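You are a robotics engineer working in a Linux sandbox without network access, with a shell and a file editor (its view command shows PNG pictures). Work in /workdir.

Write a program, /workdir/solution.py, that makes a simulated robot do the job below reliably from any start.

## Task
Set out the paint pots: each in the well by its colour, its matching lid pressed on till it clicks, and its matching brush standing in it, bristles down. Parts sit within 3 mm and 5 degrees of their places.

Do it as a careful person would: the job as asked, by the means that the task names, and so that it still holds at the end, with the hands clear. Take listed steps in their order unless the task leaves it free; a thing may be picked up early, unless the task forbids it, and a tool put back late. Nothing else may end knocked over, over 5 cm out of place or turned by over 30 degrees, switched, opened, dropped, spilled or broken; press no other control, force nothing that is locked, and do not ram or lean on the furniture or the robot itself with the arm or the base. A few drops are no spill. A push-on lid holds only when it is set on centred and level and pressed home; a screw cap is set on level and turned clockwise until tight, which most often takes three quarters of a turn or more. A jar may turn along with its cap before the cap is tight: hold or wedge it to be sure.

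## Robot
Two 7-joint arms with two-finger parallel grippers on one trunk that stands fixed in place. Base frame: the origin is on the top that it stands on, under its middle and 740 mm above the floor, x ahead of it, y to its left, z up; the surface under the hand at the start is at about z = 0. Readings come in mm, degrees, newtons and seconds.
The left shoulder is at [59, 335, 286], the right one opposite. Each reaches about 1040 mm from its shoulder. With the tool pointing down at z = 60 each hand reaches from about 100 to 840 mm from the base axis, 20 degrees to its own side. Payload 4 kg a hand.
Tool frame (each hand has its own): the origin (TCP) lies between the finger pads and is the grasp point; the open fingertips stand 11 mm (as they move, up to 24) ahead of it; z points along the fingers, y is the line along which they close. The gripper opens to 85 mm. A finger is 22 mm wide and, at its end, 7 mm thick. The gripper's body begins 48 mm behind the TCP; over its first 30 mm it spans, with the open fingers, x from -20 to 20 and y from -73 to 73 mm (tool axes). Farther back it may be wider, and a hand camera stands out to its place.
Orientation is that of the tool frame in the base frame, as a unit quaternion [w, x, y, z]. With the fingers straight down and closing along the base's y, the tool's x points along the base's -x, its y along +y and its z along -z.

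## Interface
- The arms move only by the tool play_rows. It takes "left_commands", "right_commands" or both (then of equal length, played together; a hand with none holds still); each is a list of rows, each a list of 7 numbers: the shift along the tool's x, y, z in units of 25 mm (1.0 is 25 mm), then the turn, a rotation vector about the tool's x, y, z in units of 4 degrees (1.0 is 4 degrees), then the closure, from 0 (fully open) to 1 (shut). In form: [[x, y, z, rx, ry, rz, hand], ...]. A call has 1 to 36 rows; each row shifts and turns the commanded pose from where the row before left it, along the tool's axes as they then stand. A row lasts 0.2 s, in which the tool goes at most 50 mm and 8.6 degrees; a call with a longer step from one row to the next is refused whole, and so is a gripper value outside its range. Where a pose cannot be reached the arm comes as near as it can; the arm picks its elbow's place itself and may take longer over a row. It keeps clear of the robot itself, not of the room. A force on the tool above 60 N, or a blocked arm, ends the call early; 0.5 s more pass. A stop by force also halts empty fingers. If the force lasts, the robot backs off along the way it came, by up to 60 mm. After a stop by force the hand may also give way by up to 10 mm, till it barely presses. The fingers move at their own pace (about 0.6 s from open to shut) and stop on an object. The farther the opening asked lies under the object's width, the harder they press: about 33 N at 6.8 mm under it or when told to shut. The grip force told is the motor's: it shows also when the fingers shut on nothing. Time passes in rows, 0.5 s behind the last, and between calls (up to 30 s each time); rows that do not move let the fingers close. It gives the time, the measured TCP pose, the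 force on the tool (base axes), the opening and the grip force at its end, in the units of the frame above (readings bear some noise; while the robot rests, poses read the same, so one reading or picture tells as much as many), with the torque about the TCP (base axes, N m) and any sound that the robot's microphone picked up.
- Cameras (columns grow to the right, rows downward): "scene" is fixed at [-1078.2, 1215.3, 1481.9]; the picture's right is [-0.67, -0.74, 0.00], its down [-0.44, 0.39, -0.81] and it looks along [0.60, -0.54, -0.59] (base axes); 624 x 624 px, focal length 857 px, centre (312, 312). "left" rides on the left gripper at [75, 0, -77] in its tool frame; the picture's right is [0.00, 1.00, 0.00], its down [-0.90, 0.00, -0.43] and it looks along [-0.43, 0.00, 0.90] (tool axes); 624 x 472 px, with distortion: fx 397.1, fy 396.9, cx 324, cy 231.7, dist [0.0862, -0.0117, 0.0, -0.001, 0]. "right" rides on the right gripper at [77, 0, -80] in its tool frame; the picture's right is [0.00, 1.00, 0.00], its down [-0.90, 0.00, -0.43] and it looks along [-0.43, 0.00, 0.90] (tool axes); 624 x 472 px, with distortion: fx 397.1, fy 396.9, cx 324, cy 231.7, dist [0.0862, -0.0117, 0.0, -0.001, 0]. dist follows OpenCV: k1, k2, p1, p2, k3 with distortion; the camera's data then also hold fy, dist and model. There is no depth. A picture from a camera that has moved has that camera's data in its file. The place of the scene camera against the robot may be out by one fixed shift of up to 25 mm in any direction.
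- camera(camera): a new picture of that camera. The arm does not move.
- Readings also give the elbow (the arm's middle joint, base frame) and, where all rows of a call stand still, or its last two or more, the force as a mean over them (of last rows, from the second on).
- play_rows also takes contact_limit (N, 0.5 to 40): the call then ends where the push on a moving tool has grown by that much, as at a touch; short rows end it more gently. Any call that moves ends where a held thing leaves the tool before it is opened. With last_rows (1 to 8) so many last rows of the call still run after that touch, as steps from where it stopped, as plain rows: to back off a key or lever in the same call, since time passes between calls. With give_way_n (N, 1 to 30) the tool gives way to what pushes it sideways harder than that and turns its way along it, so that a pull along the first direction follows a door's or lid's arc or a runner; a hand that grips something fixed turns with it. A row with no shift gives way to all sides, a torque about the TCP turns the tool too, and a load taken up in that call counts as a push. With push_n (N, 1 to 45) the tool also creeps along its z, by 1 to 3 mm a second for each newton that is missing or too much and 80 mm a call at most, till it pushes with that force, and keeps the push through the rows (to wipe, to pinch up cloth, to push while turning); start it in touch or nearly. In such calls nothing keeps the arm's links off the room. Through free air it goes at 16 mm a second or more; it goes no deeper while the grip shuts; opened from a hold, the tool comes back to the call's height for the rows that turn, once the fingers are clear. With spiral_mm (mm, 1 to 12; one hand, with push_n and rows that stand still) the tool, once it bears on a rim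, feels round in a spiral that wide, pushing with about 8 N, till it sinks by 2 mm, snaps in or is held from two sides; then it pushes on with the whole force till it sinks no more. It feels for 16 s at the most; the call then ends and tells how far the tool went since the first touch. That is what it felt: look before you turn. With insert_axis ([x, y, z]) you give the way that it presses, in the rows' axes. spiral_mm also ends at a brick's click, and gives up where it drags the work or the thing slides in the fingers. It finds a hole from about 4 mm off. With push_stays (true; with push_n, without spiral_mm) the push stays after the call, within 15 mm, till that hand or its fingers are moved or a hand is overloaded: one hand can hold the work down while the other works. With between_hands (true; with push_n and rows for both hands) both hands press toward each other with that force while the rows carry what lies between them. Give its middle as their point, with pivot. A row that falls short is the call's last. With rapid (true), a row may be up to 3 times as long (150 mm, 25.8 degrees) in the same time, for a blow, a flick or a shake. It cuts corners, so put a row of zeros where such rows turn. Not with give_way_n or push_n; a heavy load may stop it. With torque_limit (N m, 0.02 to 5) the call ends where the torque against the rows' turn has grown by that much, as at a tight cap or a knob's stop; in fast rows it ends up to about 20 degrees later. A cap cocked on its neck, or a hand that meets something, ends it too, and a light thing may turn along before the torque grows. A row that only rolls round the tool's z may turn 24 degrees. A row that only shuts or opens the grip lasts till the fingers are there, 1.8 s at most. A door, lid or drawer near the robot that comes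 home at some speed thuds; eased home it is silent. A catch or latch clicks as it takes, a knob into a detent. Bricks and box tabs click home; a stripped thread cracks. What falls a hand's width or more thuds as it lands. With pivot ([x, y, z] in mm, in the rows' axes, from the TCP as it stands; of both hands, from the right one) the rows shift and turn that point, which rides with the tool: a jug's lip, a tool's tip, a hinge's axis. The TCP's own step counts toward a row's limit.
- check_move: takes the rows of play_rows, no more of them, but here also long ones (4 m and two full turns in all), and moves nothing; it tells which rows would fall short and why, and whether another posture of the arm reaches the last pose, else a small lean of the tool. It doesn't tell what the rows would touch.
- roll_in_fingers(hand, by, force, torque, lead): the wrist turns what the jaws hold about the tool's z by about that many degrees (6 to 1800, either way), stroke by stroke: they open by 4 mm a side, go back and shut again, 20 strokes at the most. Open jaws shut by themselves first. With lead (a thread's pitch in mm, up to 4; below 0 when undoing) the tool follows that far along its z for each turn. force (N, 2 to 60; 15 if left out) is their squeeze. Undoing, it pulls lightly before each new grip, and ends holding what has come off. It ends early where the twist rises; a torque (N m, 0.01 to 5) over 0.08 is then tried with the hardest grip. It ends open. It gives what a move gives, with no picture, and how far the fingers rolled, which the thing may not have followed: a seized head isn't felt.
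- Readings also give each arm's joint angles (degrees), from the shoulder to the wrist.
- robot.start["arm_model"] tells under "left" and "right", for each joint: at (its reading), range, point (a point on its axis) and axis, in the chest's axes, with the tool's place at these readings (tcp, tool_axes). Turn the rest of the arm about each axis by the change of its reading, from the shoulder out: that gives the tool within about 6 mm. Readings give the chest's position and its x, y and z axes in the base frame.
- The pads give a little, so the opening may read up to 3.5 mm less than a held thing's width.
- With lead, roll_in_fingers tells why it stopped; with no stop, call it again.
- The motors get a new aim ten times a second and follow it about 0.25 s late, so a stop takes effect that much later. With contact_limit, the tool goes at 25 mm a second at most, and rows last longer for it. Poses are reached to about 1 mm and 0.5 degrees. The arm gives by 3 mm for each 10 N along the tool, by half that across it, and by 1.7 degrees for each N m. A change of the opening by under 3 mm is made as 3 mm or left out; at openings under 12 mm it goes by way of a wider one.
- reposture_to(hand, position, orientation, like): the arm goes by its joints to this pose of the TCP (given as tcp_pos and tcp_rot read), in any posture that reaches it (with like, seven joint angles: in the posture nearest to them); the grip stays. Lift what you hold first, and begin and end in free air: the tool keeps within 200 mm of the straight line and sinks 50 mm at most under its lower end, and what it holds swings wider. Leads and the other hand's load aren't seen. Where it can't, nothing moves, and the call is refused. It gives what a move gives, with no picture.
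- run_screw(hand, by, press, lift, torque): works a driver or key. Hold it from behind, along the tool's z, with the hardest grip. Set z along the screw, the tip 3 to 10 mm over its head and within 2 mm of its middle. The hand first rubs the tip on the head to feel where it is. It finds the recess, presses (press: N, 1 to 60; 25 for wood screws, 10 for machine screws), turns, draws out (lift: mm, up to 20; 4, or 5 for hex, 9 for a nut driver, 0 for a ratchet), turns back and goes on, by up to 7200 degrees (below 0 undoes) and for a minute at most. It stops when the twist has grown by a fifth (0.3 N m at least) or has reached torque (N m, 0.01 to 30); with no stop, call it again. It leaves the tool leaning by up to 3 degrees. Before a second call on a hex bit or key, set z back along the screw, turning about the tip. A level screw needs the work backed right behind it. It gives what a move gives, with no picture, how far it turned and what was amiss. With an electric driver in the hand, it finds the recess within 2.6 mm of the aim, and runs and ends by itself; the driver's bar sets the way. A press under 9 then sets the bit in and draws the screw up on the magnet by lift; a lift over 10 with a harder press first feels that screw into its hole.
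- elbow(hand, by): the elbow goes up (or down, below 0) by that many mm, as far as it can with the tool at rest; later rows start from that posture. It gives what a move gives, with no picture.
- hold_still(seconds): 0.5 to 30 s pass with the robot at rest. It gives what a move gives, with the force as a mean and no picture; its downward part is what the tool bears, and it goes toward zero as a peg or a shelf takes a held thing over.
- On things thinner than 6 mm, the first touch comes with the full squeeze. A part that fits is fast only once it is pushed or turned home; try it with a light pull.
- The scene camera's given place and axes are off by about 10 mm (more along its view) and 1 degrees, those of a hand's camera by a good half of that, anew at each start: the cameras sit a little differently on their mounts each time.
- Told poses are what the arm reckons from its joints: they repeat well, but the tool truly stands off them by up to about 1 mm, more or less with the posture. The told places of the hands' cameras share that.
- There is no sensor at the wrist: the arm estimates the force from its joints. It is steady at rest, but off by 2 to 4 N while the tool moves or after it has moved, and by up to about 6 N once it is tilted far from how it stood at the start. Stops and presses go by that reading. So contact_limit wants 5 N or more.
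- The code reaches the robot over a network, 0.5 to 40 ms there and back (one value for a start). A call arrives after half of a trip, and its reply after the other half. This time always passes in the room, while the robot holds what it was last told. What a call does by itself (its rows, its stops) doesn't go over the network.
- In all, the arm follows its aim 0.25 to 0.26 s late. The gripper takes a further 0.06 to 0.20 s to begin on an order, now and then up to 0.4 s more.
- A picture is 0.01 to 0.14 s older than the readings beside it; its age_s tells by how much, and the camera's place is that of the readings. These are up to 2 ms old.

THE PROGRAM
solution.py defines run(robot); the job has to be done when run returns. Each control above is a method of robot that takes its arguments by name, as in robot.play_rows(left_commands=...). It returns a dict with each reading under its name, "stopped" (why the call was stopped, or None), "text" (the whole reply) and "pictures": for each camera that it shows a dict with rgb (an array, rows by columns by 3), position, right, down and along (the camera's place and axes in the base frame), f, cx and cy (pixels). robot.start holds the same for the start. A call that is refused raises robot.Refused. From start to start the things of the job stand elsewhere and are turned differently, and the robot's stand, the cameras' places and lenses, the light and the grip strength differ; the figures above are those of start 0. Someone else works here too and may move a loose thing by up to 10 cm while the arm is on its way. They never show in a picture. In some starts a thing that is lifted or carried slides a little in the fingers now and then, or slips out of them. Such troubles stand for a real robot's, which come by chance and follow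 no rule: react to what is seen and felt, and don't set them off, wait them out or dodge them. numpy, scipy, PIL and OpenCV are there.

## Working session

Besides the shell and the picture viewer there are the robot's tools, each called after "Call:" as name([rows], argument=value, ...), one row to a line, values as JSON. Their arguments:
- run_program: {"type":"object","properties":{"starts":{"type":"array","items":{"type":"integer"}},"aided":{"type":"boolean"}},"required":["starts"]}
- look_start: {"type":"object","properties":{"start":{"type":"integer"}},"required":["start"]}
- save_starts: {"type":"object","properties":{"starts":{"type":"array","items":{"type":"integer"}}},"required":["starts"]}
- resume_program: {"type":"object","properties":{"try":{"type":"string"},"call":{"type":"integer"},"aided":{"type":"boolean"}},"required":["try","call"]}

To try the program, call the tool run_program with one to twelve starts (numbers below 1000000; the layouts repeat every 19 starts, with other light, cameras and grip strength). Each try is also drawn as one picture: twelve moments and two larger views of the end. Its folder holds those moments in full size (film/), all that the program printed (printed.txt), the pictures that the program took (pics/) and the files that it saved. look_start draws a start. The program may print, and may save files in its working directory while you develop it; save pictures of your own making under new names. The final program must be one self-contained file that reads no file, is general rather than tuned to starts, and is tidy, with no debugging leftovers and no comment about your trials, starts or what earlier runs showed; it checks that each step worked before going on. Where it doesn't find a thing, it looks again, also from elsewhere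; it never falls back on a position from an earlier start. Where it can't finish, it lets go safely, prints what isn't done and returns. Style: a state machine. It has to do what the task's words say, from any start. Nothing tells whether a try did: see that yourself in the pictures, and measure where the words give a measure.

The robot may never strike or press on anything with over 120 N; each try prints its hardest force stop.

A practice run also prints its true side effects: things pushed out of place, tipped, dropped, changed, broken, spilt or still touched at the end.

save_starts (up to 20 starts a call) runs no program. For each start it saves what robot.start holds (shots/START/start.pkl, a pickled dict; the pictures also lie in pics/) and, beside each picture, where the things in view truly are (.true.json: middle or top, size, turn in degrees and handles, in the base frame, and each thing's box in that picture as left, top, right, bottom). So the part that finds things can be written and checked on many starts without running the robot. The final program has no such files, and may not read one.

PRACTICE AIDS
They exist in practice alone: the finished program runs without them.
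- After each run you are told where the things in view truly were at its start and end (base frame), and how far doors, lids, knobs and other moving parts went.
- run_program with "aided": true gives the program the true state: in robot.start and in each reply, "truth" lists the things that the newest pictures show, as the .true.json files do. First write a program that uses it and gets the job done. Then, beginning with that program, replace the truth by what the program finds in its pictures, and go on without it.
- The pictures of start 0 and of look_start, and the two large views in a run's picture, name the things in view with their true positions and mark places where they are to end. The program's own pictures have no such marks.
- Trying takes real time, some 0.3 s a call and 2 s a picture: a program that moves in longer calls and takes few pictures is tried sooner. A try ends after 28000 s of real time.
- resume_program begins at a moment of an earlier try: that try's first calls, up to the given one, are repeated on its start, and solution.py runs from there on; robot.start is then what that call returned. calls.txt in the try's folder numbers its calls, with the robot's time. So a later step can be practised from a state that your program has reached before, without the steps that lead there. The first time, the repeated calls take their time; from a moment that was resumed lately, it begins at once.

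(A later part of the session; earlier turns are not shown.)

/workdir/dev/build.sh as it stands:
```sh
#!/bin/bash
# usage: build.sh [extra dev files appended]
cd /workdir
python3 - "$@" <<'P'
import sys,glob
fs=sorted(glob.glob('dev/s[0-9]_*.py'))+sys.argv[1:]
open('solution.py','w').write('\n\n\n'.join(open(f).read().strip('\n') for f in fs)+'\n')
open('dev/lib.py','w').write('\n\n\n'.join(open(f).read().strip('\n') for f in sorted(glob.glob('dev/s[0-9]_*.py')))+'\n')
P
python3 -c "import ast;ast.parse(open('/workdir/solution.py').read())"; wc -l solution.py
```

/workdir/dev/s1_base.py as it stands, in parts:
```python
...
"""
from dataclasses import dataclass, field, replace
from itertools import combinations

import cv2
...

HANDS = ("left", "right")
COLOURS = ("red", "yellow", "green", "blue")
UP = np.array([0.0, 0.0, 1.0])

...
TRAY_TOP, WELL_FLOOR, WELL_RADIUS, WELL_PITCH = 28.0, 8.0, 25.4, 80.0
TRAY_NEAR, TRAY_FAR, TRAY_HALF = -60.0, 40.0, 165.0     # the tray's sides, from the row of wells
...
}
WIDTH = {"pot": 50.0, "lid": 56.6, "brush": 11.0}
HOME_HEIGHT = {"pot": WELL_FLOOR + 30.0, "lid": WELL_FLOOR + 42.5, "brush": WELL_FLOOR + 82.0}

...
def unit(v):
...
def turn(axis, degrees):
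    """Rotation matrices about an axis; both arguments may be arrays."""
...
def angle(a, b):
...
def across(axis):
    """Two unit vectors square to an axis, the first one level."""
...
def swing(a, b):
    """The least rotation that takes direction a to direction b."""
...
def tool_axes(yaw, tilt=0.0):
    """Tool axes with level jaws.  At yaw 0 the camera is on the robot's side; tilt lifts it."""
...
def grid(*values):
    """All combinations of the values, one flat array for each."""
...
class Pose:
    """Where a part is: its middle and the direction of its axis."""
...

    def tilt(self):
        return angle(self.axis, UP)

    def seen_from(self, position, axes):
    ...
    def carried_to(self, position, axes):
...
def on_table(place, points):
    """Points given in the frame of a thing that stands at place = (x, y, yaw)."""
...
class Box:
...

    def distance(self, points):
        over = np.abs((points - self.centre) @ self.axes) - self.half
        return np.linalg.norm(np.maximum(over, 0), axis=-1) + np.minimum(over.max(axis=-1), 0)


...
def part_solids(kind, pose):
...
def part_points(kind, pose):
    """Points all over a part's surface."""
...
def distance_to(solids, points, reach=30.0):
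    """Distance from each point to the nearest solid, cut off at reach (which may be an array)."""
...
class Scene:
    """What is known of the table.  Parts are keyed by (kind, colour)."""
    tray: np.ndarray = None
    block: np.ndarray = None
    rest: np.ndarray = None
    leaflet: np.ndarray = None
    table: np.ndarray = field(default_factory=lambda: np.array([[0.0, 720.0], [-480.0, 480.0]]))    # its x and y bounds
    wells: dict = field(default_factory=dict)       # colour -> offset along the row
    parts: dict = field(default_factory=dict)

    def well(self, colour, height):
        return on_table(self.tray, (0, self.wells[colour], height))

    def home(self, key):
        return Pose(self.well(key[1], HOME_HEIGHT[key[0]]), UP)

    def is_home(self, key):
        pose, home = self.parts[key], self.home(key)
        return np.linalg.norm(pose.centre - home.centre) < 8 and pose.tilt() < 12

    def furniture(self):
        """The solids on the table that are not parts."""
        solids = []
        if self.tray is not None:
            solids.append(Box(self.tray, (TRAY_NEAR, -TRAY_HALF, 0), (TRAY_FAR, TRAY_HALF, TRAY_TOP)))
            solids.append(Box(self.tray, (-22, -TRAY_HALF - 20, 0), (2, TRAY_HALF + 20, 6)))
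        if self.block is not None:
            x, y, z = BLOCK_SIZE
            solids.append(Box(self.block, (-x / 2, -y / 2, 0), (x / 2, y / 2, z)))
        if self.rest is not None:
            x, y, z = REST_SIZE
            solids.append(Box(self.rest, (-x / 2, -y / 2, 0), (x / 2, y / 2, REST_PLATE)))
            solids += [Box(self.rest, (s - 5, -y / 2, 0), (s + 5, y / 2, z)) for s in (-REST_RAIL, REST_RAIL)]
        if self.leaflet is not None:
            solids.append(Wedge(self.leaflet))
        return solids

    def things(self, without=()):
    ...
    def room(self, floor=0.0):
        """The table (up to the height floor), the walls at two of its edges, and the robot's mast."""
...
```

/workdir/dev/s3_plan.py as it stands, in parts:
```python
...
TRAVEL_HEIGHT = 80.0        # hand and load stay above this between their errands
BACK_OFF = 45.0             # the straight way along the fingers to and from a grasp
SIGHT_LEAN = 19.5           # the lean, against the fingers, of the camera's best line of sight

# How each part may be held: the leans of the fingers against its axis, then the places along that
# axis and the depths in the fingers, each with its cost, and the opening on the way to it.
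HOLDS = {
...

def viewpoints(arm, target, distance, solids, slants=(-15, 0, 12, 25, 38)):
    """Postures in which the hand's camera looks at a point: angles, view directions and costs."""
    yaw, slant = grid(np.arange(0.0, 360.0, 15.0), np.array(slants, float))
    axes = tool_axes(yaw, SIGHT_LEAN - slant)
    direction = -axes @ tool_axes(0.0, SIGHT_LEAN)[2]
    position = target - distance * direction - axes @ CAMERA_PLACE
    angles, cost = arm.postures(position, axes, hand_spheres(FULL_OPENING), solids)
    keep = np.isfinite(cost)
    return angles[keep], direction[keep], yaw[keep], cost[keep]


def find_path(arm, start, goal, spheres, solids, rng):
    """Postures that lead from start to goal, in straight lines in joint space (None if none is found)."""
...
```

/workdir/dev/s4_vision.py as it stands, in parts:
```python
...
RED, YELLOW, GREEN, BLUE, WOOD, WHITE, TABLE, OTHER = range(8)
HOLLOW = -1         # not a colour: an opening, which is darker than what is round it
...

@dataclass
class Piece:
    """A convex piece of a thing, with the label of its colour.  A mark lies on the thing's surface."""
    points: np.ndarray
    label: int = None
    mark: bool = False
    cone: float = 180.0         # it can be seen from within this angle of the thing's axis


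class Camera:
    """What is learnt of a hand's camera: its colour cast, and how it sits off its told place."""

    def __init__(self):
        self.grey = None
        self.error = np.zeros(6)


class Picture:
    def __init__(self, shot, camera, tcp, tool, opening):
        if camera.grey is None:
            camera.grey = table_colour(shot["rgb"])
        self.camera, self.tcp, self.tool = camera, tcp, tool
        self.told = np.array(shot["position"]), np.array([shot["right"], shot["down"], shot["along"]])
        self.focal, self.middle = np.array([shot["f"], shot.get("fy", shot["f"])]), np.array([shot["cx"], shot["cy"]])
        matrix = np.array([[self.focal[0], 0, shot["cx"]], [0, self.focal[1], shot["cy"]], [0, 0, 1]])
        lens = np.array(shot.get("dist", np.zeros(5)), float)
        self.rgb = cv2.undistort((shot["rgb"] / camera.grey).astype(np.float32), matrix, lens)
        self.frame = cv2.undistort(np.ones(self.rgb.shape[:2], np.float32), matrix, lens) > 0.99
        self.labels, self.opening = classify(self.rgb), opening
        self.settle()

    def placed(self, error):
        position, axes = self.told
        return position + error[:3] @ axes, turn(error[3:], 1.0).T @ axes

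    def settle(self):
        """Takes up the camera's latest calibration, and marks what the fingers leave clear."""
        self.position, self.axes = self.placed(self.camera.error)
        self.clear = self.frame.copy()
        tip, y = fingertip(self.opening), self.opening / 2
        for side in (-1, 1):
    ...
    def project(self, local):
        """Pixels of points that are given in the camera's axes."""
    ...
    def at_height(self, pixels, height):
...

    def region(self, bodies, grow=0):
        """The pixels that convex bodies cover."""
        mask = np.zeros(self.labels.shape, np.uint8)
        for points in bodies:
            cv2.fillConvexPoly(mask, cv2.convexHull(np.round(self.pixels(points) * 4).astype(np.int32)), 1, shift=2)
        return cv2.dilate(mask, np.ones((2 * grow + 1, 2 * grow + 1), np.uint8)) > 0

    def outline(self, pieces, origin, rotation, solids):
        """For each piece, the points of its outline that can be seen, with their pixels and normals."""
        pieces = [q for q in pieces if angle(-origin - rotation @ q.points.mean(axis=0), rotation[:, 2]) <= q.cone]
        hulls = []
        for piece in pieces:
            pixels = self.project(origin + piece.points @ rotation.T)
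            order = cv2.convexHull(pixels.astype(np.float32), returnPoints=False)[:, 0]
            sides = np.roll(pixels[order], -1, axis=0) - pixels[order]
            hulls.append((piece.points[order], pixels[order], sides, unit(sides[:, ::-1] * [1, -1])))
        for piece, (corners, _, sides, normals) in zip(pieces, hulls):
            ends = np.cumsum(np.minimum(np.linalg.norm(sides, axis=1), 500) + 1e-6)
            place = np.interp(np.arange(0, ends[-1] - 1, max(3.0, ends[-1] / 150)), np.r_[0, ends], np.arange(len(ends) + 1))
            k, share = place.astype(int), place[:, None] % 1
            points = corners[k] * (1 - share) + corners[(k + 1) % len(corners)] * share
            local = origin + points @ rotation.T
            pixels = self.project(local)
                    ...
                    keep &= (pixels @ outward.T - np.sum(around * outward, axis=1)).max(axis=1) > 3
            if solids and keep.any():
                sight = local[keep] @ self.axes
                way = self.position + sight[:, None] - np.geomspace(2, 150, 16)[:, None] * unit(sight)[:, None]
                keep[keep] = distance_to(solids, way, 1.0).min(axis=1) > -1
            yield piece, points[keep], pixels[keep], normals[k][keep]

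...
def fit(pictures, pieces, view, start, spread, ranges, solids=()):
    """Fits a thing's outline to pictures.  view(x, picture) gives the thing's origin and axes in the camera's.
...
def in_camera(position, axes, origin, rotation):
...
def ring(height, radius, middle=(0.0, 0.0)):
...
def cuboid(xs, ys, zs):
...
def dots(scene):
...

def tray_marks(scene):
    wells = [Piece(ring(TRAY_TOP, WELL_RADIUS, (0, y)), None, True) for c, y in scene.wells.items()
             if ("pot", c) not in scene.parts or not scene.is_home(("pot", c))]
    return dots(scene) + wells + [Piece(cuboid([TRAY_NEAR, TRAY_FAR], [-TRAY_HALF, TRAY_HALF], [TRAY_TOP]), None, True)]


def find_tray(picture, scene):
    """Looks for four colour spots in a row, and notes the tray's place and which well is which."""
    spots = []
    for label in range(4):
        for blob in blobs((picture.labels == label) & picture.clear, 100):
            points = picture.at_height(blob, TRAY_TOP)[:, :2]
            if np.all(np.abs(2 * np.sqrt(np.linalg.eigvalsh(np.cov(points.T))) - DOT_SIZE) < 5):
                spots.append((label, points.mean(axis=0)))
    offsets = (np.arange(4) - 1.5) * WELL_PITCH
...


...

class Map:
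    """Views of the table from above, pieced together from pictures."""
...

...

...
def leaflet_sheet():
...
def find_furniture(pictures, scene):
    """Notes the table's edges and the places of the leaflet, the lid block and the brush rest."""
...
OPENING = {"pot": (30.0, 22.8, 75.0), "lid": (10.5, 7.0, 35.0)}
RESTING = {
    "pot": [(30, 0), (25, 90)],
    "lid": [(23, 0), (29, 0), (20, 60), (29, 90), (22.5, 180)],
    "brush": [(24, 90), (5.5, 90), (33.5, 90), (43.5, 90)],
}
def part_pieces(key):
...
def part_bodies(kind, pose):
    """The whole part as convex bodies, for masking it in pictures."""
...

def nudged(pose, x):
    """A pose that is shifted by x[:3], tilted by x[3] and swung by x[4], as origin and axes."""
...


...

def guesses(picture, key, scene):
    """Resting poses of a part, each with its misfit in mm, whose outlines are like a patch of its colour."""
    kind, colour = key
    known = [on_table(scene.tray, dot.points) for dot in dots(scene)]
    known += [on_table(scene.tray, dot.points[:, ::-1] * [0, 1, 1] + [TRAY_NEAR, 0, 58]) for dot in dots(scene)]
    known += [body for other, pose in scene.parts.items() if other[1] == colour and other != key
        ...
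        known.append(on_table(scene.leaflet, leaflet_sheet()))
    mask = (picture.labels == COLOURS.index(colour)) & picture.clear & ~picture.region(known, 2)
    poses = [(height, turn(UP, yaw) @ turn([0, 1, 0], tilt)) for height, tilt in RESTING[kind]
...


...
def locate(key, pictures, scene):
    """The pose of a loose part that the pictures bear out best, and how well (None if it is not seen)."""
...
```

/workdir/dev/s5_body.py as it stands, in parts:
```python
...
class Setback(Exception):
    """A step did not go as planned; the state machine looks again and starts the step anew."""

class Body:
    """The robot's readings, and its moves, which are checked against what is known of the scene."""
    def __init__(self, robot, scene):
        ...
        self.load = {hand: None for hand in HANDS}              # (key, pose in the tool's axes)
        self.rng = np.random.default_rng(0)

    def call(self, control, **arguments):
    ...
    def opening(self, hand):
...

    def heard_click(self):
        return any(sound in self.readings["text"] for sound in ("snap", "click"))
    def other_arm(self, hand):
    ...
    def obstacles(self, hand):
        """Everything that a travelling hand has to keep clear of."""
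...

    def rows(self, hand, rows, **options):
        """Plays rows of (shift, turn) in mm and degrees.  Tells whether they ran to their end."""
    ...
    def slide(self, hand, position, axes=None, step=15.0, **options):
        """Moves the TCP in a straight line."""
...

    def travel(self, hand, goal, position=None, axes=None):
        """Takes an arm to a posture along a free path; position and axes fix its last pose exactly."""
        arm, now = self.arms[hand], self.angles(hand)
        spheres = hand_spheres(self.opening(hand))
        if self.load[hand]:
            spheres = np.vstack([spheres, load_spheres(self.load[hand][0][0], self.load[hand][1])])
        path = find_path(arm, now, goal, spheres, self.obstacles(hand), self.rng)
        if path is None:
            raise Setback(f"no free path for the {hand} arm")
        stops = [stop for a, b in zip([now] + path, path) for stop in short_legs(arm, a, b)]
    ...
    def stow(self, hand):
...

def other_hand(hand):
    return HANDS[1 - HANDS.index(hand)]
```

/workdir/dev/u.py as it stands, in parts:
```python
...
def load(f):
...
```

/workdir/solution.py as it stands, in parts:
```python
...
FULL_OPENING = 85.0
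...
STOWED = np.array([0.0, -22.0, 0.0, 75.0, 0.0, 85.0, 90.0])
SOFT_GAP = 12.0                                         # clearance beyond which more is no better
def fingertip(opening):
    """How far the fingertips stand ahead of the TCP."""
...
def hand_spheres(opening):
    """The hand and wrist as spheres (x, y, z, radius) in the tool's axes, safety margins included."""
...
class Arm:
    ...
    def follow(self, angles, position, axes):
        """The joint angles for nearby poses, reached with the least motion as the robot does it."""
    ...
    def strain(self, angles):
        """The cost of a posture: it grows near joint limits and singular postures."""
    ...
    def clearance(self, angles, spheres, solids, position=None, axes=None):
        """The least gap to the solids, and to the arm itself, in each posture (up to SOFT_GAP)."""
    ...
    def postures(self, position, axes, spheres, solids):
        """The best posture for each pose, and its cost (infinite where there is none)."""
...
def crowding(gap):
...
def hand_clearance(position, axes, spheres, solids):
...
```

```bash
cd /workdir; python3 - <<'E'
s=open('dev/s3_plan.py').read()
a=s.index("# How each part may be held"); b=s.index("def viewpoints")
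s=s[:a]+'''@dataclass
class Hold:
    """A way to hold a part: where along its axis, how deep in the fingers, and the openings for it."""
    along: float
    depth: float
    cost: float
    width: float        # of the part there
    squeeze: float      # the opening asked for to hold it
    opening: float      # the opening on the way to it and from it


HOLDS = {
    "pot": [Hold(*place, 50, 46, 74) for place in ((20, 0, 0.0), (20, -6, 0.3), (8, -6, 1.0))],
    "lid": [Hold(16, *place, 56.6, 50, 76) for place in ((-4, 0.0), (-9, 0.2), (-14.5, 0.4), (-16, 0.9))],
    "brush": [Hold(*place, 11, 0, 32) for place in ((22, -11, 0.0), (62, -11, 0.6), (0, -11, 0.8), (22, -20, 1.0))],
}
STEM_HOLD = Hold(-12, -10, 3.0, 17.6, 8, 40)            # serves only to turn a lid over
LEANS = np.arange(-135, 136, 15)                        # of the fingers against the part's axis
LEAN_COST = {"pot": 1 / 20, "lid": 1 / 15, "brush": 1 / 45}


@dataclass
class Reach:
    """A pose of the TCP at a part, and the free poses (with their postures) from which it is reached."""
    position: np.ndarray
    axes: np.ndarray
    hover: np.ndarray           # for the empty hand
    hover_angles: np.ndarray
    lifted: np.ndarray          # for the hand with the part in it
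    lifted_angles: np.ndarray
    cost: float


@dataclass
class Plan:
    hand: str
    hold: Hold
    held: Pose                  # the part in the tool's axes
    pick: Reach
    target: Pose
    cost: float


def held_pose(hold, lean):
    axis = tool_axes(0.0, lean)[2]
    return Pose(-hold.along * axis - hold.depth * UP, axis)


def load_spheres(kind, held):
    points = part_points(kind, held)
    return np.c_[points, np.full(len(points), 1.5)]


def rise_needed(position, axes, spheres):
    """How far each pose has to be raised to bring all spheres to the travel height."""
    lowest = (position[:, None, 2] + axes[:, 2] @ spheres[:, :3].T - spheres[:, 3]).min(axis=1)
    return np.maximum(TRAVEL_HEIGHT + SOFT_GAP - lowest, 0)


def reaches(arm, kind, hold, held, pose, solids):
    """All ways, cheapest first, in which an arm can hold a part that is at pose and leave it there."""
    level = tool_axes(np.arange(0.0, 360.0, 10.0), np.degrees(np.arctan2(held.axis[0], -held.axis[2])))
    axes = swing(UP, pose.axis) @ level @ swing(held.axis, level[0, 2])
    axes = axes[axes[:, 2, 2] < 0.3]
    if not len(axes):
        return []
    position = pose.centre - axes @ held.centre
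    opened, shut = hand_spheres(hold.opening), hand_spheres(hold.width)
    back = position - BACK_OFF * axes[:, :, 2]
    hover = back + np.outer(rise_needed(back, axes, opened), UP)
    lifted = position + np.outer(rise_needed(position, axes, np.vstack([shut, load_spheres(kind, held)])), UP)
    gap = np.full(len(axes), SOFT_GAP)
    for share in (0.0, 1.0, 0.5, 0.25, 0.75):
        for a, b, spheres in ((position, lifted, shut), (position, back, opened), (back, hover, opened)):
            k = np.flatnonzero(gap > 0)
            if not len(k):
                return []
            gap[k] = np.minimum(gap[k], hand_clearance(a[k] + share * (b[k] - a[k]), axes[k], spheres, solids))
    wrist = opened[opened[:, 2] < -60]
    angles, cost = np.zeros((len(gap), 7)), crowding(gap)
    angles[k], posture_cost = arm.postures(position[k], axes[k], wrist, solids)
    cost[k] += posture_cost
    k = np.flatnonzero(np.isfinite(cost))
    if not len(k):
        return []
    free = []
    for place in (hover[k], lifted[k]):
        above = arm.follow(arm.follow(angles[k], (position[k] + place) / 2, axes[k]), place, axes[k])
        cost[k] += 0.3 * (arm.strain(above) + crowding(arm.clearance(above, wrist, solids)))
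        free += [place, above]
    found = [Reach(*row) for row in zip(position[k], axes[k], *free, cost[k]) if np.isfinite(row[-1])]
    return sorted(found, key=lambda reach: reach.cost)


def effort(a, b):
    """The cost of going from one posture to another."""
    return np.abs(a - b).max(axis=-1) / 150


def plan_move(arms, obstacles, kind, holds, pose, targets, limit=np.inf):
    """The cheapest grasp, by either arm, that takes a part from pose to one of the targets (pose, cost)."""
    choices = [(abs(lean) * LEAN_COST[kind] + hold.cost, lean, hold) for lean in LEANS for hold in holds]
    best = None
    for base, lean, hold in sorted(choices, key=lambda choice: choice[0]):
        held = held_pose(hold, lean)
        for hand, arm in arms.items():
            picks = reaches(arm, kind, hold, held, pose, obstacles[hand]) if base < limit else []
            for target, extra in targets:
                if not picks or base + picks[0].cost + extra > limit:
                    continue
                for place, pick in product(reaches(arm, kind, hold, held, target, obstacles[hand]), picks):
                    cost = base + pick.cost + extra + place.cost + effort(pick.lifted_angles, place.lifted_angles)
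                    if cost < limit:
                        best, limit = Plan(hand, hold, held, pick, target, cost), cost
    return best


'''+s[b:]
s=s.replace("def viewpoints(arm, target, distance, solids, slants=(-15, 0, 12, 25, 38)):","def viewpoints(arm, target, distance, solids, slants):").replace('angles, view directions and costs."""','angles, view directions, yaws and costs."""')
s=s.replace("toward the fingers\n\n","toward the fingers\n\n\n").replace("best line of sight\n\n@","best line of sight\n\n\n@")
open('dev/s3_plan.py','w').write(s)

s=open('dev/s1_base.py').read()
s=s.replace("from dataclasses import dataclass, field, replace\nfrom itertools import combinations\n","from collections import Counter\nfrom dataclasses import dataclass, field\nfrom enum import Enum, auto\nfrom itertools import combinations, product\n")
s=s.replace('WIDTH = {"pot": 50.0, "lid": 56.6, "brush": 11.0}\n','')
s=s.replace('HANDS = ("left", "right")\n','HANDS = ("left", "right")\nKINDS = ("pot", "lid", "brush")\n')
s=s.replace("""    def tilt(self):""","""    def raised(self, height):
        return Pose(self.centre + height * UP, self.axis)

    def tilt(self):""")
open('dev/s1_base.py','w').write(s)

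s=open('dev/s4_vision.py').read()
s=s.replace("def __init__(self, shot, camera, tcp, tool, opening):","def __init__(self, shot, camera, tcp, tool, opening, arms=()):")
s=s.replace("        self.camera, self.tcp, self.tool = camera, tcp, tool\n","        self.camera, self.tcp, self.tool, self.arms = camera, tcp, tool, list(arms)\n")
s=s.replace("""            if solids and keep.any():
                sight = local[keep] @ self.axes
                way = self.position + sight[:, None] - np.geomspace(2, 150, 16)[:, None] * unit(sight)[:, None]
                keep[keep] = distance_to(solids, way, 1.0).min(axis=1) > -1
""","""            keep[keep] = in_sight(self.position, self.position + local[keep] @ self.axes, [*solids, *self.arms])
""")
s=s.replace("@dataclass\nclass Piece:",'''def in_sight(eye, points, solids):
    """Whether the way from each point to the eye is free of the solids."""
    way = points[..., None, :] + np.geomspace(0.008, 0.85, 24)[:, None] * (eye - points)[..., None, :]
    return distance_to(solids, way, 1.0).min(axis=-1) > -1


@dataclass
class Piece:''')
a=s.index("def tray_marks"); b=s.index("def find_tray")
s=s[:a]+'''def tray_marks(scene):
    """The marks on the tray that can be seen, with the openings of the parts that are set in it."""
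    marks = dots(scene) + [Piece(cuboid([TRAY_NEAR, TRAY_FAR], [-TRAY_HALF, TRAY_HALF], [TRAY_TOP]), None, True)]
    for colour, y in scene.wells.items():
        top = next((kind for kind in KINDS[::-1] if (kind, colour) in scene.done), None)
        if top is None:
            marks.append(Piece(ring(TRAY_TOP, WELL_RADIUS, (0, y)), None, True))
        elif top in OPENING:
            along, radius, cone = OPENING[top]
            marks.append(Piece(ring(HOME_HEIGHT[top] + along, radius, (0, y)), HOLLOW, True, cone))
    return marks


'''+s[b:]
s=s.replace("class Map:",'''def register(picture, scene, solids):
    """Shifts a picture's place so that it shows the tray where the tray is."""
    def view(x, _):
        return in_camera(picture.position + x, picture.axes, np.r_[scene.tray[:2], 0.0], turn(UP, scene.tray[2]))

    shift, support = fit([picture], tray_marks(scene), view, np.zeros(3), [1.5, 1.5, 1.5], (8, 4, 2), solids)
    if support[0, 1] > 30:
        picture.position = picture.position + shift


class Map:''')
a=s.index("def nudged"); b=s.index("def guesses")
s=s[:a]+'''def measure(key, pose, pictures, solids, spread, ranges=(8, 5, 3, 2), hinge=None):
    """Fits a part to the pictures.  Returns its pose and how well they bear it out (0 to 1).

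    spread is for its shift, its tilt about the hinge (a level one if none is given), and its swing.
    """
    hinge = across(pose.axis)[0] if hinge is None else hinge
    turns, upright = np.array([hinge, np.cross(pose.axis, hinge)]), swing(UP, pose.axis)

    def view(x, picture):
        return in_camera(picture.position, picture.axes, pose.centre + x[:3], turn(x[3:] @ turns, 1.0) @ upright)

    x, support = fit(pictures, part_pieces(key), view, np.zeros(5), spread, ranges, solids)
    return Pose(pose.centre + x[:3], turn(x[3:] @ turns, 1.0) @ pose.axis), support[:, 1].sum() / (support[:, 0].sum() + 5)


def settled(kind, pose):
    """A measured pose, made exact where it is near to standing on the table or in the block."""
    for height, tilt in RESTING[kind]:
        if tilt == 0 and pose.tilt() < 3 and abs(pose.centre[2] - height) < 2.7:
            return Pose(np.r_[pose.centre[:2], height], UP)
    return pose


def printed(scene):
    """The colour spots on the tray's top and side, and the leaflet with its drawings, as convex bodies."""
    bodies = [on_table(scene.tray, dot.points) for dot in dots(scene)]
    bodies += [on_table(scene.tray, dot.points[:, ::-1] * [0, 1, 1] + [TRAY_NEAR, 0, 58]) for dot in dots(scene)]
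    return bodies + ([] if scene.leaflet is None else [on_table(scene.leaflet, leaflet_sheet())])


def shows_change(picture, scene):
    """Whether a picture shows paint or wood on the table where none is known to be."""
    known = printed(scene) + [body for key, pose in scene.parts.items() for body in part_bodies(key[0], pose)]
    known += [solid.corners() for solid in scene.furniture()]
    scale = picture.position[2] / picture.focal[0]
    strange = (picture.labels <= WOOD) & picture.clear & ~picture.region(known, int(5 / scale) + 1)
    points = picture.at_height(np.argwhere(cv2.erode(strange.astype(np.uint8), np.ones((3, 3), np.uint8)))[:, ::-1], 0.0)
    inside = np.all((points[:, :2] > scene.table[:, 0] + 15) & (points[:, :2] < scene.table[:, 1] - 15), axis=1)
    return inside.sum() * scale ** 2 > 150


'''+s[b:]
a=s.index("    known = [on_table(scene.tray, dot.points) for dot in dots(scene)]\n    known += [on_table"); b=s.index("    mask = (picture.labels == COLOURS.index(colour))")
s=s[:a]+'''    known = printed(scene) + [body for other, pose in scene.parts.items() if other[1] == colour and other != key
                              for body in part_bodies(other[0], pose)]
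'''+s[b:]
s=s.replace('"lid": [(23, 0), (29, 0),','"lid": [(22.5, 0), (28.5, 0),')
s=s.replace("""    def region(self, bodies, grow=0):
        \"\"\"The pixels that convex bodies cover.\"\"\"
        mask = np.zeros(self.labels.shape, np.uint8)
        for points in bodies:
            cv2.fillConvexPoly(mask, cv2.convexHull(np.round(self.pixels(points) * 4).astype(np.int32)), 1, shift=2)
""","""    def region(self, bodies, grow=0):
        \"\"\"The pixels that convex bodies cover.\"\"\"
        mask = np.zeros(self.labels.shape, np.uint8)
        for points in bodies:
            local = (points - self.position) @ self.axes.T
            front, behind = local[local[:, 2] > 10], local[local[:, 2] <= 10][:, None]
            cuts = behind + (front - behind) * (10 - behind[..., 2:]) / (front - behind)[..., 2:]
            if len(front):
                pixels = self.project(np.vstack([front, cuts.reshape(-1, 3)]))
                cv2.fillConvexPoly(mask, cv2.convexHull(np.round(pixels * 4).astype(np.int32)), 1, shift=2)
""")
open('dev/s4_vision.py','w').write(s)

s=open('dev/s1_base.py').read()
s=s.replace("""    def distance(self, points):
        over =""","""    def corners(self):
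        return self.centre + (np.transpose(grid([-1, 1], [-1, 1], [-1, 1])) * self.half) @ self.axes.T

    def distance(self, points):
        over =""")
s=s.replace("""    def distance(self, points):
        return np.maximum(super()""","""    def corners(self):
        corners = super().corners()
        return corners + np.outer(np.maximum((corners - self.foot) @ self.normal, 0) / -(self.normal @ self.axes[:, 0]), self.axes[:, 0])

    def distance(self, points):
        return np.maximum(super()""")
a=s.index("    def is_home"); b=s.index("    def furniture")
s=s[:a]+s[b:]
s=s.replace("    parts: dict = field(default_factory=dict)\n","    parts: dict = field(default_factory=dict)\n    done: set = field(default_factory=set)          # the parts that were seen to be in their places\n")
open('dev/s1_base.py','w').write(s)

s=open('dev/s5_body.py').read()
s=s.replace("""        self.rng =""","""        self.cameras = {hand: Camera() for hand in HANDS}
        self.rng =""")
s=s.replace("""    def heard_click(self):""","""    def holds(self, hand):
        return self.readings[hand + "_grip_force"] > 3 and self.opening(hand) > 5

    def heard_click(self):""")
s=s.replace("""    def rows(self, hand, rows, **options):""","""    def spheres(self, hand):
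        spheres = hand_spheres(self.opening(hand))
        if self.load[hand]:
            (kind, _), held = self.load[hand]
            spheres = np.vstack([spheres, load_spheres(kind, held)])
        return spheres

    def rows(self, hand, rows, **options):""")
s=s.replace("""        spheres = hand_spheres(self.opening(hand))
        if self.load[hand]:
            spheres = np.vstack([spheres, load_spheres(self.load[hand][0][0], self.load[hand][1])])
        path = find_path(arm, now, goal, spheres, self.obstacles(hand), self.rng)""","""        path = find_path(arm, now, goal, self.spheres(hand), self.obstacles(hand), self.rng)""")
s=s.replace("""    def travel(self, hand""","""    def settle_at(self, hand, position, axes):
        \"\"\"Goes to a nearby pose as exactly as the arm can.\"\"\"
        for _ in range(3):
            if not self.slide(hand, position, axes):
                raise Setback(f"the {hand} hand was stopped: {self.readings['stopped']}")
            if np.linalg.norm(self.pose(hand)[0] - position) < 0.4:
                return
        if np.linalg.norm(self.pose(hand)[0] - position) > 3:
            raise Setback(f"the {hand} hand fell short of its aim")

    def rise(self, hand):
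        \"\"\"Lifts a hand, with what it holds, straight up to the travel height.\"\"\"
        position, axes = self.pose(hand)
        height = rise_needed(position[None], axes[None], self.spheres(hand))[0]
        return height < 1 or self.slide(hand, position + height * UP)

    def travel(self, hand""")
s=s.replace("""

def other_hand""","""
    def picture(self, hand):
        self.call("hold_still", seconds=0.5)
        shot = self.robot.camera(camera=hand)["pictures"][hand]
        arms = self.other_arm(hand) + self.arms[hand].solids(self.angles(hand))[:2]
        return Picture(shot, self.cameras[hand], *self.pose(hand), self.opening(hand), arms)

    def look(self, hand, target, distance, slants=(0, 12, 25, 38), yaw=None, unlike=None, without=(), avoid=()):
        \"\"\"Takes a picture of a point (None if the hand finds no place for that).

        yaw is the wanted turn of the hand, unlike a direction of view to keep away from, without are
        the parts that may be at the point, and avoid further solids to keep clear of.
        \"\"\"
        target = np.array(target, float)
        angles, direction, yaws, cost = viewpoints(self.arms[hand], target, distance, self.obstacles(hand) + list(avoid), slants)
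        screens = self.scene.room()[1:] + self.scene.things(without) + self.other_arm(hand) + [self.arms[hand].column]
        cost = cost + 2 * effort(angles, self.angles(hand)) + np.abs(angle(direction, -UP) - slants[0]) / 20
        cost += 5 * ~in_sight(target - distance * direction, target - 20 * direction, screens)
        if yaw is not None:
            cost += np.abs((yaws - yaw + 180) % 360 - 180) / 8
        if unlike is not None:
            cost += np.maximum(45 - angle(direction, unlike), 0) / 5
        for k in np.argsort(cost)[:3]:
            try:
                self.travel(hand, angles[k])
            except NoWay:
                continue
            if self.aim[hand] != FULL_OPENING:
                self.grip(hand, FULL_OPENING)
            return self.picture(hand)
        return None


def other_hand""")
s=s.replace("class Body:",'''class NoWay(Setback):
    """An arm found no path to a posture, and has not moved."""


class Body:''').replace('raise Setback(f"no free path','raise NoWay(f"no free path')
open('dev/s5_body.py','w').write(s)
E
cat > dev/s6_job.py <<'E'
# ---------------------------------------------------------------- the job

# Points on the table that each hand looks at to map it (y toward the hand's own side).
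MAP_POINTS = ((110, 130), (210, 400), (430, 330), (520, 60), (700, 300), (290, 0))
TRAY_VIEWS = ((380, 95), (340, 165), (240, -130), (230, 150), (230, 25))       # distance and yaw
ENTRY = {"pot": 20.0, "lid": 9.0, "brush": 63.0}        # how far over its place a part meets its seat
SHORT = {"pot": [0.0], "lid": [0.0], "brush": [6.0, 18.0, 30.0]}    # heights over its place to let it go at
TRIES = 6               # for each part
PRESS_OPENING = 38.0    # sets the fingertips on a lid's flat ring
SEEN = 0.65             # the share of an outline that has to be borne out


class State(Enum):
    CALIBRATE = auto()
    MAP = auto()
    CHOOSE = auto()
    FIND = auto()
    PICK = auto()
    CARRY = auto()
    INSERT = auto()
    RELEASE = auto()
    PRESS = auto()
    CHECK = auto()
    RECOVER = auto()
    REVIEW = auto()
    END = auto()


class Job:
    """The state machine.  Each state is the method of its name, and returns the next state."""

    def __init__(self, robot):
        self.scene = Scene()
        self.body = Body(robot, self.scene)
        self.key = self.plan = self.hand = self.witness = None
        self.views = []                 # the latest pictures of the part in work
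        self.clicked = set()
        self.tries, self.alarms = Counter(), Counter()
        self.calibrated = False

    def run(self):
        state, setbacks = State.CALIBRATE, 0
        while state is not State.END and setbacks < 60:
            try:
                state = getattr(self, state.name.lower())()
            except Setback as setback:
                print(f"{state.name.lower()} {self.name(self.key)}: {setback}")
                state, setbacks = State.RECOVER, setbacks + 1
        self.end()

    @staticmethod
    def name(key):
        return f"{key[1]} {key[0]}" if key else "table"

    # ------------------------------------------------------------ getting to know the table

    def calibrate(self):
        """Finds the tray, and from it how each hand's camera sits."""
        body, scene = self.body, self.scene
        for hand in HANDS:
            body.slide(hand, np.r_[body.pose(hand)[0][:2], 360.0], step=30)
        places = []
        for hand in HANDS:
            side = body.arms[hand].side
            body.stow(other_hand(hand))
            for x, y in ((290, 0), (290, 140), (290, -140), (420, 0), (170, 0)):
                picture = body.look(hand, (x, y, 0) if scene.tray is None else on_table(scene.tray, UP), 450, (0, 12, 25), 30 * side)
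                if picture and find_tray(picture, scene):
                    break
            else:
                raise Setback("the tray is not in sight")
            pictures = [picture]
            for distance, yaw in TRAY_VIEWS:
                picture = body.look(hand, on_table(scene.tray, (-10, 0, TRAY_TOP)), distance, (0, 12, 25), yaw * side)
                if picture:
                    pictures.append(picture)
                    agreement = calibrate(pictures, scene, [20, 20, 3])
            if len(pictures) < 4 or agreement.min() < 0.5:
                raise Setback(f"the {hand} camera's pictures of the tray do not agree")
            places.append(scene.tray)
        scene.tray, self.calibrated = np.mean(places, axis=0), True
        return State.MAP

    def map(self):
        """Looks over the whole table, and notes the furniture and the loose parts."""
        body, scene, pictures = self.body, self.scene, []
        for hand in sorted(HANDS, key=lambda h: np.abs(body.angles(h) - STOWED).max(), reverse=True):
            body.stow(other_hand(hand))
            pictures += [body.look(hand, (x, y * body.arms[hand].side, 0), 480) for x, y in MAP_POINTS]
        pictures = [picture for picture in pictures if picture]
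        find_furniture(pictures, scene)
        for place in (scene.rest, scene.block):
            if place is not None:
                pictures += self.look_at(on_table(place, (0, 0, 30)), 400)
        if any(place is None for place in (scene.rest, scene.block, scene.leaflet)):
            for x, y in product((200, 450), (-520, -180, 180, 520)):
                pictures += self.look_at((x, y, 0), 480)
        find_furniture(pictures, scene)
        loose = [key for key in product(KINDS, COLOURS) if key not in scene.done]
        for key in loose:
            scene.parts.pop(key, None)
        for least in (0.85, SEEN - 0.1):
            for key in [key for key in loose if key not in scene.parts]:
                pose, score = locate(key, pictures, scene)
                if score > least:
                    scene.parts[key] = pose
        return State.CHOOSE

    def look_at(self, target, distance, **options):
        """A list with a picture of a point, by the nearer hand if it can; empty if neither can."""
        for hand in sorted(HANDS, key=lambda h: -self.body.arms[h].side * target[1] + 100 * self.is_stowed(h)):
            self.body.stow(other_hand(hand))
            picture = self.body.look(hand, target, distance, **options)
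            if picture:
                return [picture]
        return []

    def is_stowed(self, hand):
        return np.abs(self.body.angles(hand) - STOWED).max() <= 5

    def alarmed(self, picture):
        """Whether a picture calls for a new map.  One part's turn gives rise to two at the most."""
        if self.alarms[self.key] >= 2 or not shows_change(picture, self.scene):
            return False
        self.alarms[self.key] += 1
        print("something on the table has moved")
        return True

    # ------------------------------------------------------------ one part after the other

    def choose(self):
        """All pots come first, then the lids, then the brushes.  A part that gave trouble waits its turn."""
        done = self.scene.done
        for below, kind in zip((None,) + KINDS, KINDS):
            ready = [(kind, colour) for colour in COLOURS if (kind, colour) not in done
                     and self.tries[kind, colour] < TRIES and (below is None or (below, colour) in done)]
            if ready:
                self.key = min(ready, key=lambda key: self.tries[key] // 2)
                self.tries[self.key] += 1
                return State.FIND
        return State.REVIEW

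    def find(self):
        """Looks closely at the part, and plans its move."""
        scene, key = self.scene, self.key
        if key not in scene.parts:
            print(f"the {self.name(key)} is not in sight")
            return State.MAP
        known = scene.parts[key]
        self.views = self.look_at(known.centre, 270, slants=(25, 12, 38, 0), without=[key])
        if self.views and self.alarmed(self.views[0]):
            self.tries[key] -= 1
            return State.MAP
        pose, score = measure(key, known, self.views, scene.things([key]), [5, 5, 1, 2, 3])
        if score < SEEN or np.linalg.norm(pose.centre - known.centre) > 6:
            del scene.parts[key]
            return State.MAP
        scene.parts[key] = settled(key[0], pose)
        self.plan = self.plan_for(key)
        if self.plan is None:
            raise Setback("no grasp takes it to its place")
        self.hand = self.plan.hand
        return State.PICK

    def solids_for(self, hand, key):
        return self.scene.room() + self.scene.things([key]) + self.body.arms[other_hand(hand)].solids(STOWED)

    def plan_for(self, key):
        kind, scene = key[0], self.scene
        solids = {hand: self.solids_for(hand, key) for hand in HANDS}
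        targets = [(scene.home(key).raised(height), height / 20) for height in SHORT[kind]]
        return plan_move(self.body.arms, solids, kind, HOLDS[kind], scene.parts[key], targets)

    def pick(self):
        body, scene, key, plan, hand = self.body, self.scene, self.key, self.plan, self.hand
        body.stow(other_hand(hand))
        body.travel(hand, plan.pick.hover_angles, plan.pick.hover, plan.pick.axes)
        body.grip(hand, plan.hold.opening)
        picture, known = body.picture(hand), scene.parts[key]
        if self.alarmed(picture):
            self.tries[key] -= 1
            return State.MAP
        pose, score = measure(key, known, self.views + [picture], scene.things([key]), [4, 4, 3, 3, 3], (12, 6, 3, 2))
        if score < SEEN or np.linalg.norm(pose.centre - known.centre) > 6:
            raise Setback("it is not where it was seen")
        pose = scene.parts[key] = settled(key[0], pose)
        axes = swing(known.axis, pose.axis) @ plan.pick.axes
        position = pose.centre - axes @ plan.held.centre
        body.slide(hand, position - BACK_OFF * axes[:, 2], axes)
        body.slide(hand, position, axes, step=5, contact_limit=7)
        if np.linalg.norm(body.pose(hand)[0] - position) > 3:
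            raise Setback("the fingers met something on their way to it")
        body.grip(hand, plan.hold.squeeze)
        if not body.holds(hand) or abs(body.opening(hand) - plan.hold.width) > 7:
            body.grip(hand, plan.hold.opening)
            raise Setback("the fingers did not get it")
        held = pose.seen_from(*body.pose(hand))
        body.load[hand] = key, Pose(held.centre * [1, 0, 1], unit(held.axis * [1, 0, 1]))
        del scene.parts[key]
        if not body.rise(hand) or not body.holds(hand):
            raise Setback("it did not come up with the hand")
        return State.CARRY

    def carried(self):
        return self.body.load[self.hand][1].carried_to(*self.body.pose(self.hand))

    def carry(self):
        """Takes the part to above its place, and measures how it sits in the fingers."""
        body, key, plan, hand = self.body, self.key, self.plan, self.hand
        for _ in range(3):
            held, here = body.load[hand][1], body.angles(hand)
            ways = reaches(body.arms[hand], key[0], plan.hold, held, plan.target, self.solids_for(hand, key))
            if not ways:
                raise Setback("it cannot be set down as it is held")
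            way = min(ways, key=lambda reach: reach.cost + effort(here, reach.lifted_angles))
            body.stow(other_hand(hand))
            body.travel(hand, way.lifted_angles, way.lifted, way.axes)
            if key[0] == "brush":
                self.post_witness(way)
            now = self.inspect()
            held_now = now.seen_from(*body.pose(hand))
            body.load[hand] = key, held_now
            if np.linalg.norm(held_now.centre - held.centre) < 6 and angle(held_now.axis, held.axis) < 6:
                break
        return State.INSERT

    def post_witness(self, way):
        """Sets the other hand where its camera sees the brush's tip and the lid, across the fingers."""
        body, arm = self.body, self.body.arms[self.hand]
        low = arm.follow(way.lifted_angles[None], way.position[None], way.axes[None])[0]
        back = arm.follow(low[None], way.hover[None], way.axes[None])[0]
        picture = body.look(other_hand(self.hand), self.scene.well(self.key[1], 95), 260, (55, 45, 65), unlike=way.axes[:, 2],
                            without=[("lid", self.key[1])], avoid=arm.solids(low) + arm.solids(back))
        self.witness = other_hand(self.hand) if picture else None

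    def inspect(self):
        """Where the held part is, measured against the tray."""
        body, scene, key, hand = self.body, self.scene, self.key, self.hand
        if not body.holds(hand):
            raise Setback("it has slipped out of the fingers")
        expected, (tcp, tool) = self.carried(), body.pose(hand)
        pictures = [body.picture(hand)]
        if key[0] == "brush" and self.witness:
            pictures.append(body.picture(self.witness))
            pictures[1].arms = []
        for picture in pictures:
            register(picture, scene, scene.things() + part_solids(key[0], expected))
        best = None, 0.0
        for pivot in (0, 10, -10, 22, -22, 40, -40):
            grip, swung = tcp - self.plan.hold.depth * tool[:, 2], turn(tool[:, 1], pivot)
            guess = Pose(grip + swung @ (expected.centre - grip), swung @ expected.axis)
            found = measure(key, guess, pictures, scene.things(), [3, 3, 3, 5, 1], (20, 10, 5, 3, 2), tool[:, 1])
            best = max(best, found, key=lambda result: result[1])
            if best[1] > 0.8:
                break
        if best[1] < 0.5:
            raise Setback("it cannot be made out in the fingers")
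        return best[0]

    def bring(self, wanted):
        """The pose of the tool that puts the held part at the wanted pose."""
        held, axes = self.body.load[self.hand][1], self.body.pose(self.hand)[1]
        axes = swing(axes @ held.axis, wanted.axis) @ axes
        return wanted.centre - axes @ held.centre, axes

    def insert(self):
        """Lines the part up just over its seat, and lowers it in by feel."""
        body, key, hand, target = self.body, self.key, self.hand, self.plan.target
        home = self.scene.home(key)
        over = home.raised(ENTRY[key[0]] + (12 if key[0] == "brush" else 6))
        for _ in range(4):
            body.settle_at(hand, *self.bring(over))
            now = self.inspect()
            body.load[hand] = key, now.seen_from(*body.pose(hand))
            if np.linalg.norm(now.centre - over.centre) < 1.5 and now.tilt() < 1.5:
                break
        body.settle_at(hand, *self.bring(over.raised(-3)))
        body.slide(hand, *self.bring(target.raised(-3)), step=4, contact_limit=6)
        if not body.holds(hand):
            raise Setback("it has slipped out of the fingers")
        if self.carried().centre[2] > target.centre[2] + 2.5:
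            axis = body.pose(hand)[1].T @ -UP
            body.rows(hand, np.zeros((3, 6)), push_n=9, spiral_mm=4, insert_axis=axis.tolist())
            body.slide(hand, body.pose(hand)[0] + (target.centre[2] - 2 - self.carried().centre[2]) * UP, step=4, contact_limit=6)
        if self.carried().centre[2] > target.centre[2] + 3:
            raise Setback("it does not go in")
        return State.RELEASE

    def release(self):
        body, hand, key = self.body, self.hand, self.key
        self.scene.parts[key] = self.scene.home(key)
        body.grip(hand, self.plan.hold.opening)
        body.load[hand] = None
        position, axes = body.pose(hand)
        body.slide(hand, position - BACK_OFF * axes[:, 2])
        body.rise(hand)
        return State.PRESS if key[0] == "lid" else State.CHECK

    def press(self):
        """Presses the lid home with the fingertips, straight from above."""
        body, scene, key, hand = self.body, self.scene, self.key, self.hand
        hold = Hold(22.5, -fingertip(PRESS_OPENING), 0, PRESS_OPENING, PRESS_OPENING, PRESS_OPENING)
        home = scene.home(key)
        ways = reaches(body.arms[hand], "lid", hold, held_pose(hold, 0), home.raised(5), self.solids_for(hand, key))
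        if not ways:
            raise Setback("the hand cannot get over it")
        way = min(ways, key=lambda reach: reach.cost + 3 * effort(body.angles(hand), reach.hover_angles))
        body.travel(hand, way.hover_angles, way.hover, way.axes)
        picture = body.picture(hand)
        told = picture.position
        register(picture, scene, [solid for other, pose in scene.parts.items() for solid in part_solids(other[0], pose)])
        pose, score = measure(key, home.raised(1), [picture], scene.things([key, ("pot", key[1])]), [3, 3, 3, 4, 4])
        if score < SEEN or np.linalg.norm((pose.centre - home.centre)[:2]) > 3 or pose.tilt() > 6:
            scene.parts[key] = pose
            raise Setback("it does not lie centred and level on its pot")
        body.grip(hand, PRESS_OPENING)
        body.settle_at(hand, way.position + told - picture.position, way.axes)
        body.slide(hand, body.pose(hand)[0] - 12 * UP, step=3, contact_limit=6)
        for force in (22, 34, 45):
            if not body.heard_click():
                body.rows(hand, np.zeros((8, 6)), push_n=force)
        if body.heard_click():
            self.clicked.add(key)
        body.slide(hand, way.hover, way.axes)
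        if key not in self.clicked:
            raise Setback("it did not click")
        return State.CHECK

    def is_home(self, key, picture):
        scene, home = self.scene, self.scene.home(key)
        same = [(kind, key[1]) for kind in KINDS]
        spread = [1, 1, 8, 3, 3] if key[0] == "brush" else [2, 2, 2, 3, 3]
        pose, score = measure(key, home, [picture], scene.things([key]), spread, (12, 6, 3, 2))
        return score > 0.5 and np.linalg.norm(pose.centre - home.centre) < 4.5 and pose.tilt() < 6

    def check(self):
        body, scene, key = self.body, self.scene, self.key
        views = [body.picture(self.witness if key[0] == "brush" and self.witness else self.hand)]
        for attempt in range(3):
            for picture in views:
                register(picture, scene, scene.things())
                if self.is_home(key, picture):
                    scene.done.add(key)
                    return State.CHOOSE
            if attempt < 2:
                views = self.look_at(scene.home(key).centre, 260, slants=(38, 25, 50), without=[(kind, key[1]) for kind in KINDS],
                                     unlike=views[0].axes[2] if views else None)
        raise Setback("it is not seen in its place")

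    def recover(self):
        body, scene, hand = self.body, self.scene, self.hand
        if not self.calibrated:
            self.tries[None] += 1
            return State.CALIBRATE if self.tries[None] < 3 else State.END
        if hand and body.load[hand]:
            if body.holds(hand):
                body.rise(hand)
                self.tries[self.key] += 1
                return State.CARRY if self.tries[self.key] < TRIES else State.END
            body.load[hand] = None
        for hand in HANDS:
            body.rise(hand)
        return State.MAP

    def review(self):
        return State.END

    def end(self):
        for hand in HANDS:
            self.body.stow(hand)
        undone = [self.name(key) for key in product(KINDS, COLOURS) if key not in self.scene.done]
        print("Not done: " + ", ".join(undone) if undone else "All four paint pots are set out.")


def run(robot):
    Job(robot).run()
E
cat > dev/dbg.py <<'E'
# ---- development logging only
import pickle,time,traceback,sys
_LOG=open('log.txt','w'); _shots=[]; _job=[None]
def L(*a): print(*a,file=_LOG,flush=True)
np.set_printoptions(precision=1,suppress=True,linewidth=200)
_NAME={'pot':'paint pot','lid':'funnel lid','brush':'chubby brush'}
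_truth={}
def _tr(r):
    for t in (r.get('truth') or []):
        if isinstance(t,dict) and 'name' in t: _truth[t['name']]=t
def _wrap(cls,name,after):
    f=getattr(cls,name)
    def g(self,*a,**k):
        r=f(self,*a,**k); after(self,r,*a,**k); return r
    setattr(cls,name,g)
_n=[0]
def _call(self,r,control,**k):
    _n[0]+=1; R=self.readings; h=k.get('hand') or ('left' if 'left_commands' in k else 'right' if 'right_commands' in k else None)
    if control=='hold_still': return
    extra=[l for l in R['text'].split('\n') if any(w in l for w in ('heard','reach','felt','spiral','sank','slid','left the'))]
    L(f"  #{_n[0]} t{R['clock']:.0f} {control[:4]} {h[0]}",{a:b for a,b in k.items() if a in('contact_limit','push_n','spiral_mm','give_way_n')} or '',self.pose(h)[0],'F',self.force(h),'w',self.opening(h),R[h+'_grip_force'],R['stopped'] or '',*extra)
_wrap(Body,'call',_call)
class _Rob:
    def __init__(s,r): s.r=r; s.start=r.start; s.Refused=r.Refused
    def __getattr__(s,n): return getattr(s.r,n)
    def camera(s,camera):
        r=s.r.camera(camera=camera); _n[0]+=1; _truth.clear(); _tr(r); s.last=r; return r
def _pic(self,p,hand):
    p.n=_n[0]; _shots.append(dict(n=p.n,hand=hand,shot=self.robot.last['pictures'][hand],pose=(p.tcp,p.tool),opening=p.opening,error=p.camera.error.copy(),grey=p.camera.grey,truth=dict(_truth),angles={h:self.angles(h) for h in HANDS}))
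    _shots[-1]['shot']={k:v for k,v in _shots[-1]['shot'].items() if k!='rgb'}
    p.truth=dict(_truth)
_wrap(Body,'picture',_pic)
_measure=measure; _mlog=[]
def measure(key,pose,pictures,*a,**k):
    r=_measure(key,pose,pictures,*a,**k); who=sys._getframe(1).f_code.co_name
    if who!='locate' and pictures:
        t=pictures[-1].truth.get(key[1]+' '+_NAME[key[0]])
        L(f'   {who} {key} pics',[p.n for p in pictures],'at',r[0].centre,'ax',np.round(r[0].axis*57.3,1),'moved',r[0].centre-pose.centre,f'{angle(r[0].axis,pose.axis):.1f} score {r[1]:.2f}',*(['ERR',r[0].centre-t['centre'],'tilt',t['tilt']] if t else []))
        _mlog.append((who,key,pose,r,[(p.n,p.position) for p in pictures]))
    return r
_register=register
def register(p,*a):
    q=p.position; _register(p,*a); L('   register',p.n,p.position-q)
_sc=shows_change
def shows_change(p,s):
    r=_sc(p,s)
    if r: L('   CHANGE in',p.n)
    return r
for _s in State:
    if _s is not State.END:
        def _mk(f,n):
            def g(self):
                L(n.upper(),self.key if n not in('choose',) else '',f'cpu {time.process_time():.0f}')
                try: r=f(self)
                except Setback as e: L('  SETBACK',e); raise
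                if n=='calibrate': L(self.scene.tray,[c.error for c in self.body.cameras.values()])
                if n=='map': L(self.scene.table.ravel(),self.scene.block,self.scene.rest,self.scene.leaflet,{k[1][0]+k[0]:(np.round(p.centre).tolist(),int(p.tilt())) for k,p in self.scene.parts.items() if k not in self.scene.done})
                if n=='find' and r is State.PICK: p=self.plan; L('   plan',p.hand,p.hold.along,p.hold.depth,'lean',np.round(np.degrees(np.arctan2(p.held.axis[0],-p.held.axis[2]))),'cost',round(p.cost,1),'to',p.target.centre)
                return r
            return g
        setattr(Job,_s.name.lower(),_mk(getattr(Job,_s.name.lower()),_s.name.lower()))
def run(robot):
    job=Job(_Rob(robot))
    try: job.run()
    finally:
        def plain(o):
            if isinstance(o,Pose): return {'centre':o.centre,'axis':o.axis}
            if isinstance(o,(list,tuple)): return type(o)(plain(x) for x in o)
            if isinstance(o,dict): return {k:plain(v) for k,v in o.items()}
            return o
        pickle.dump(plain(dict(shots=_shots,mlog=_mlog,scene=job.scene.__dict__)),open('dbg.pkl','wb'))
E
dev/build.sh dev/dbg.py; python3 -m pyflakes solution.py 2>/dev/null | head
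```

```text
1671 solution.py
```

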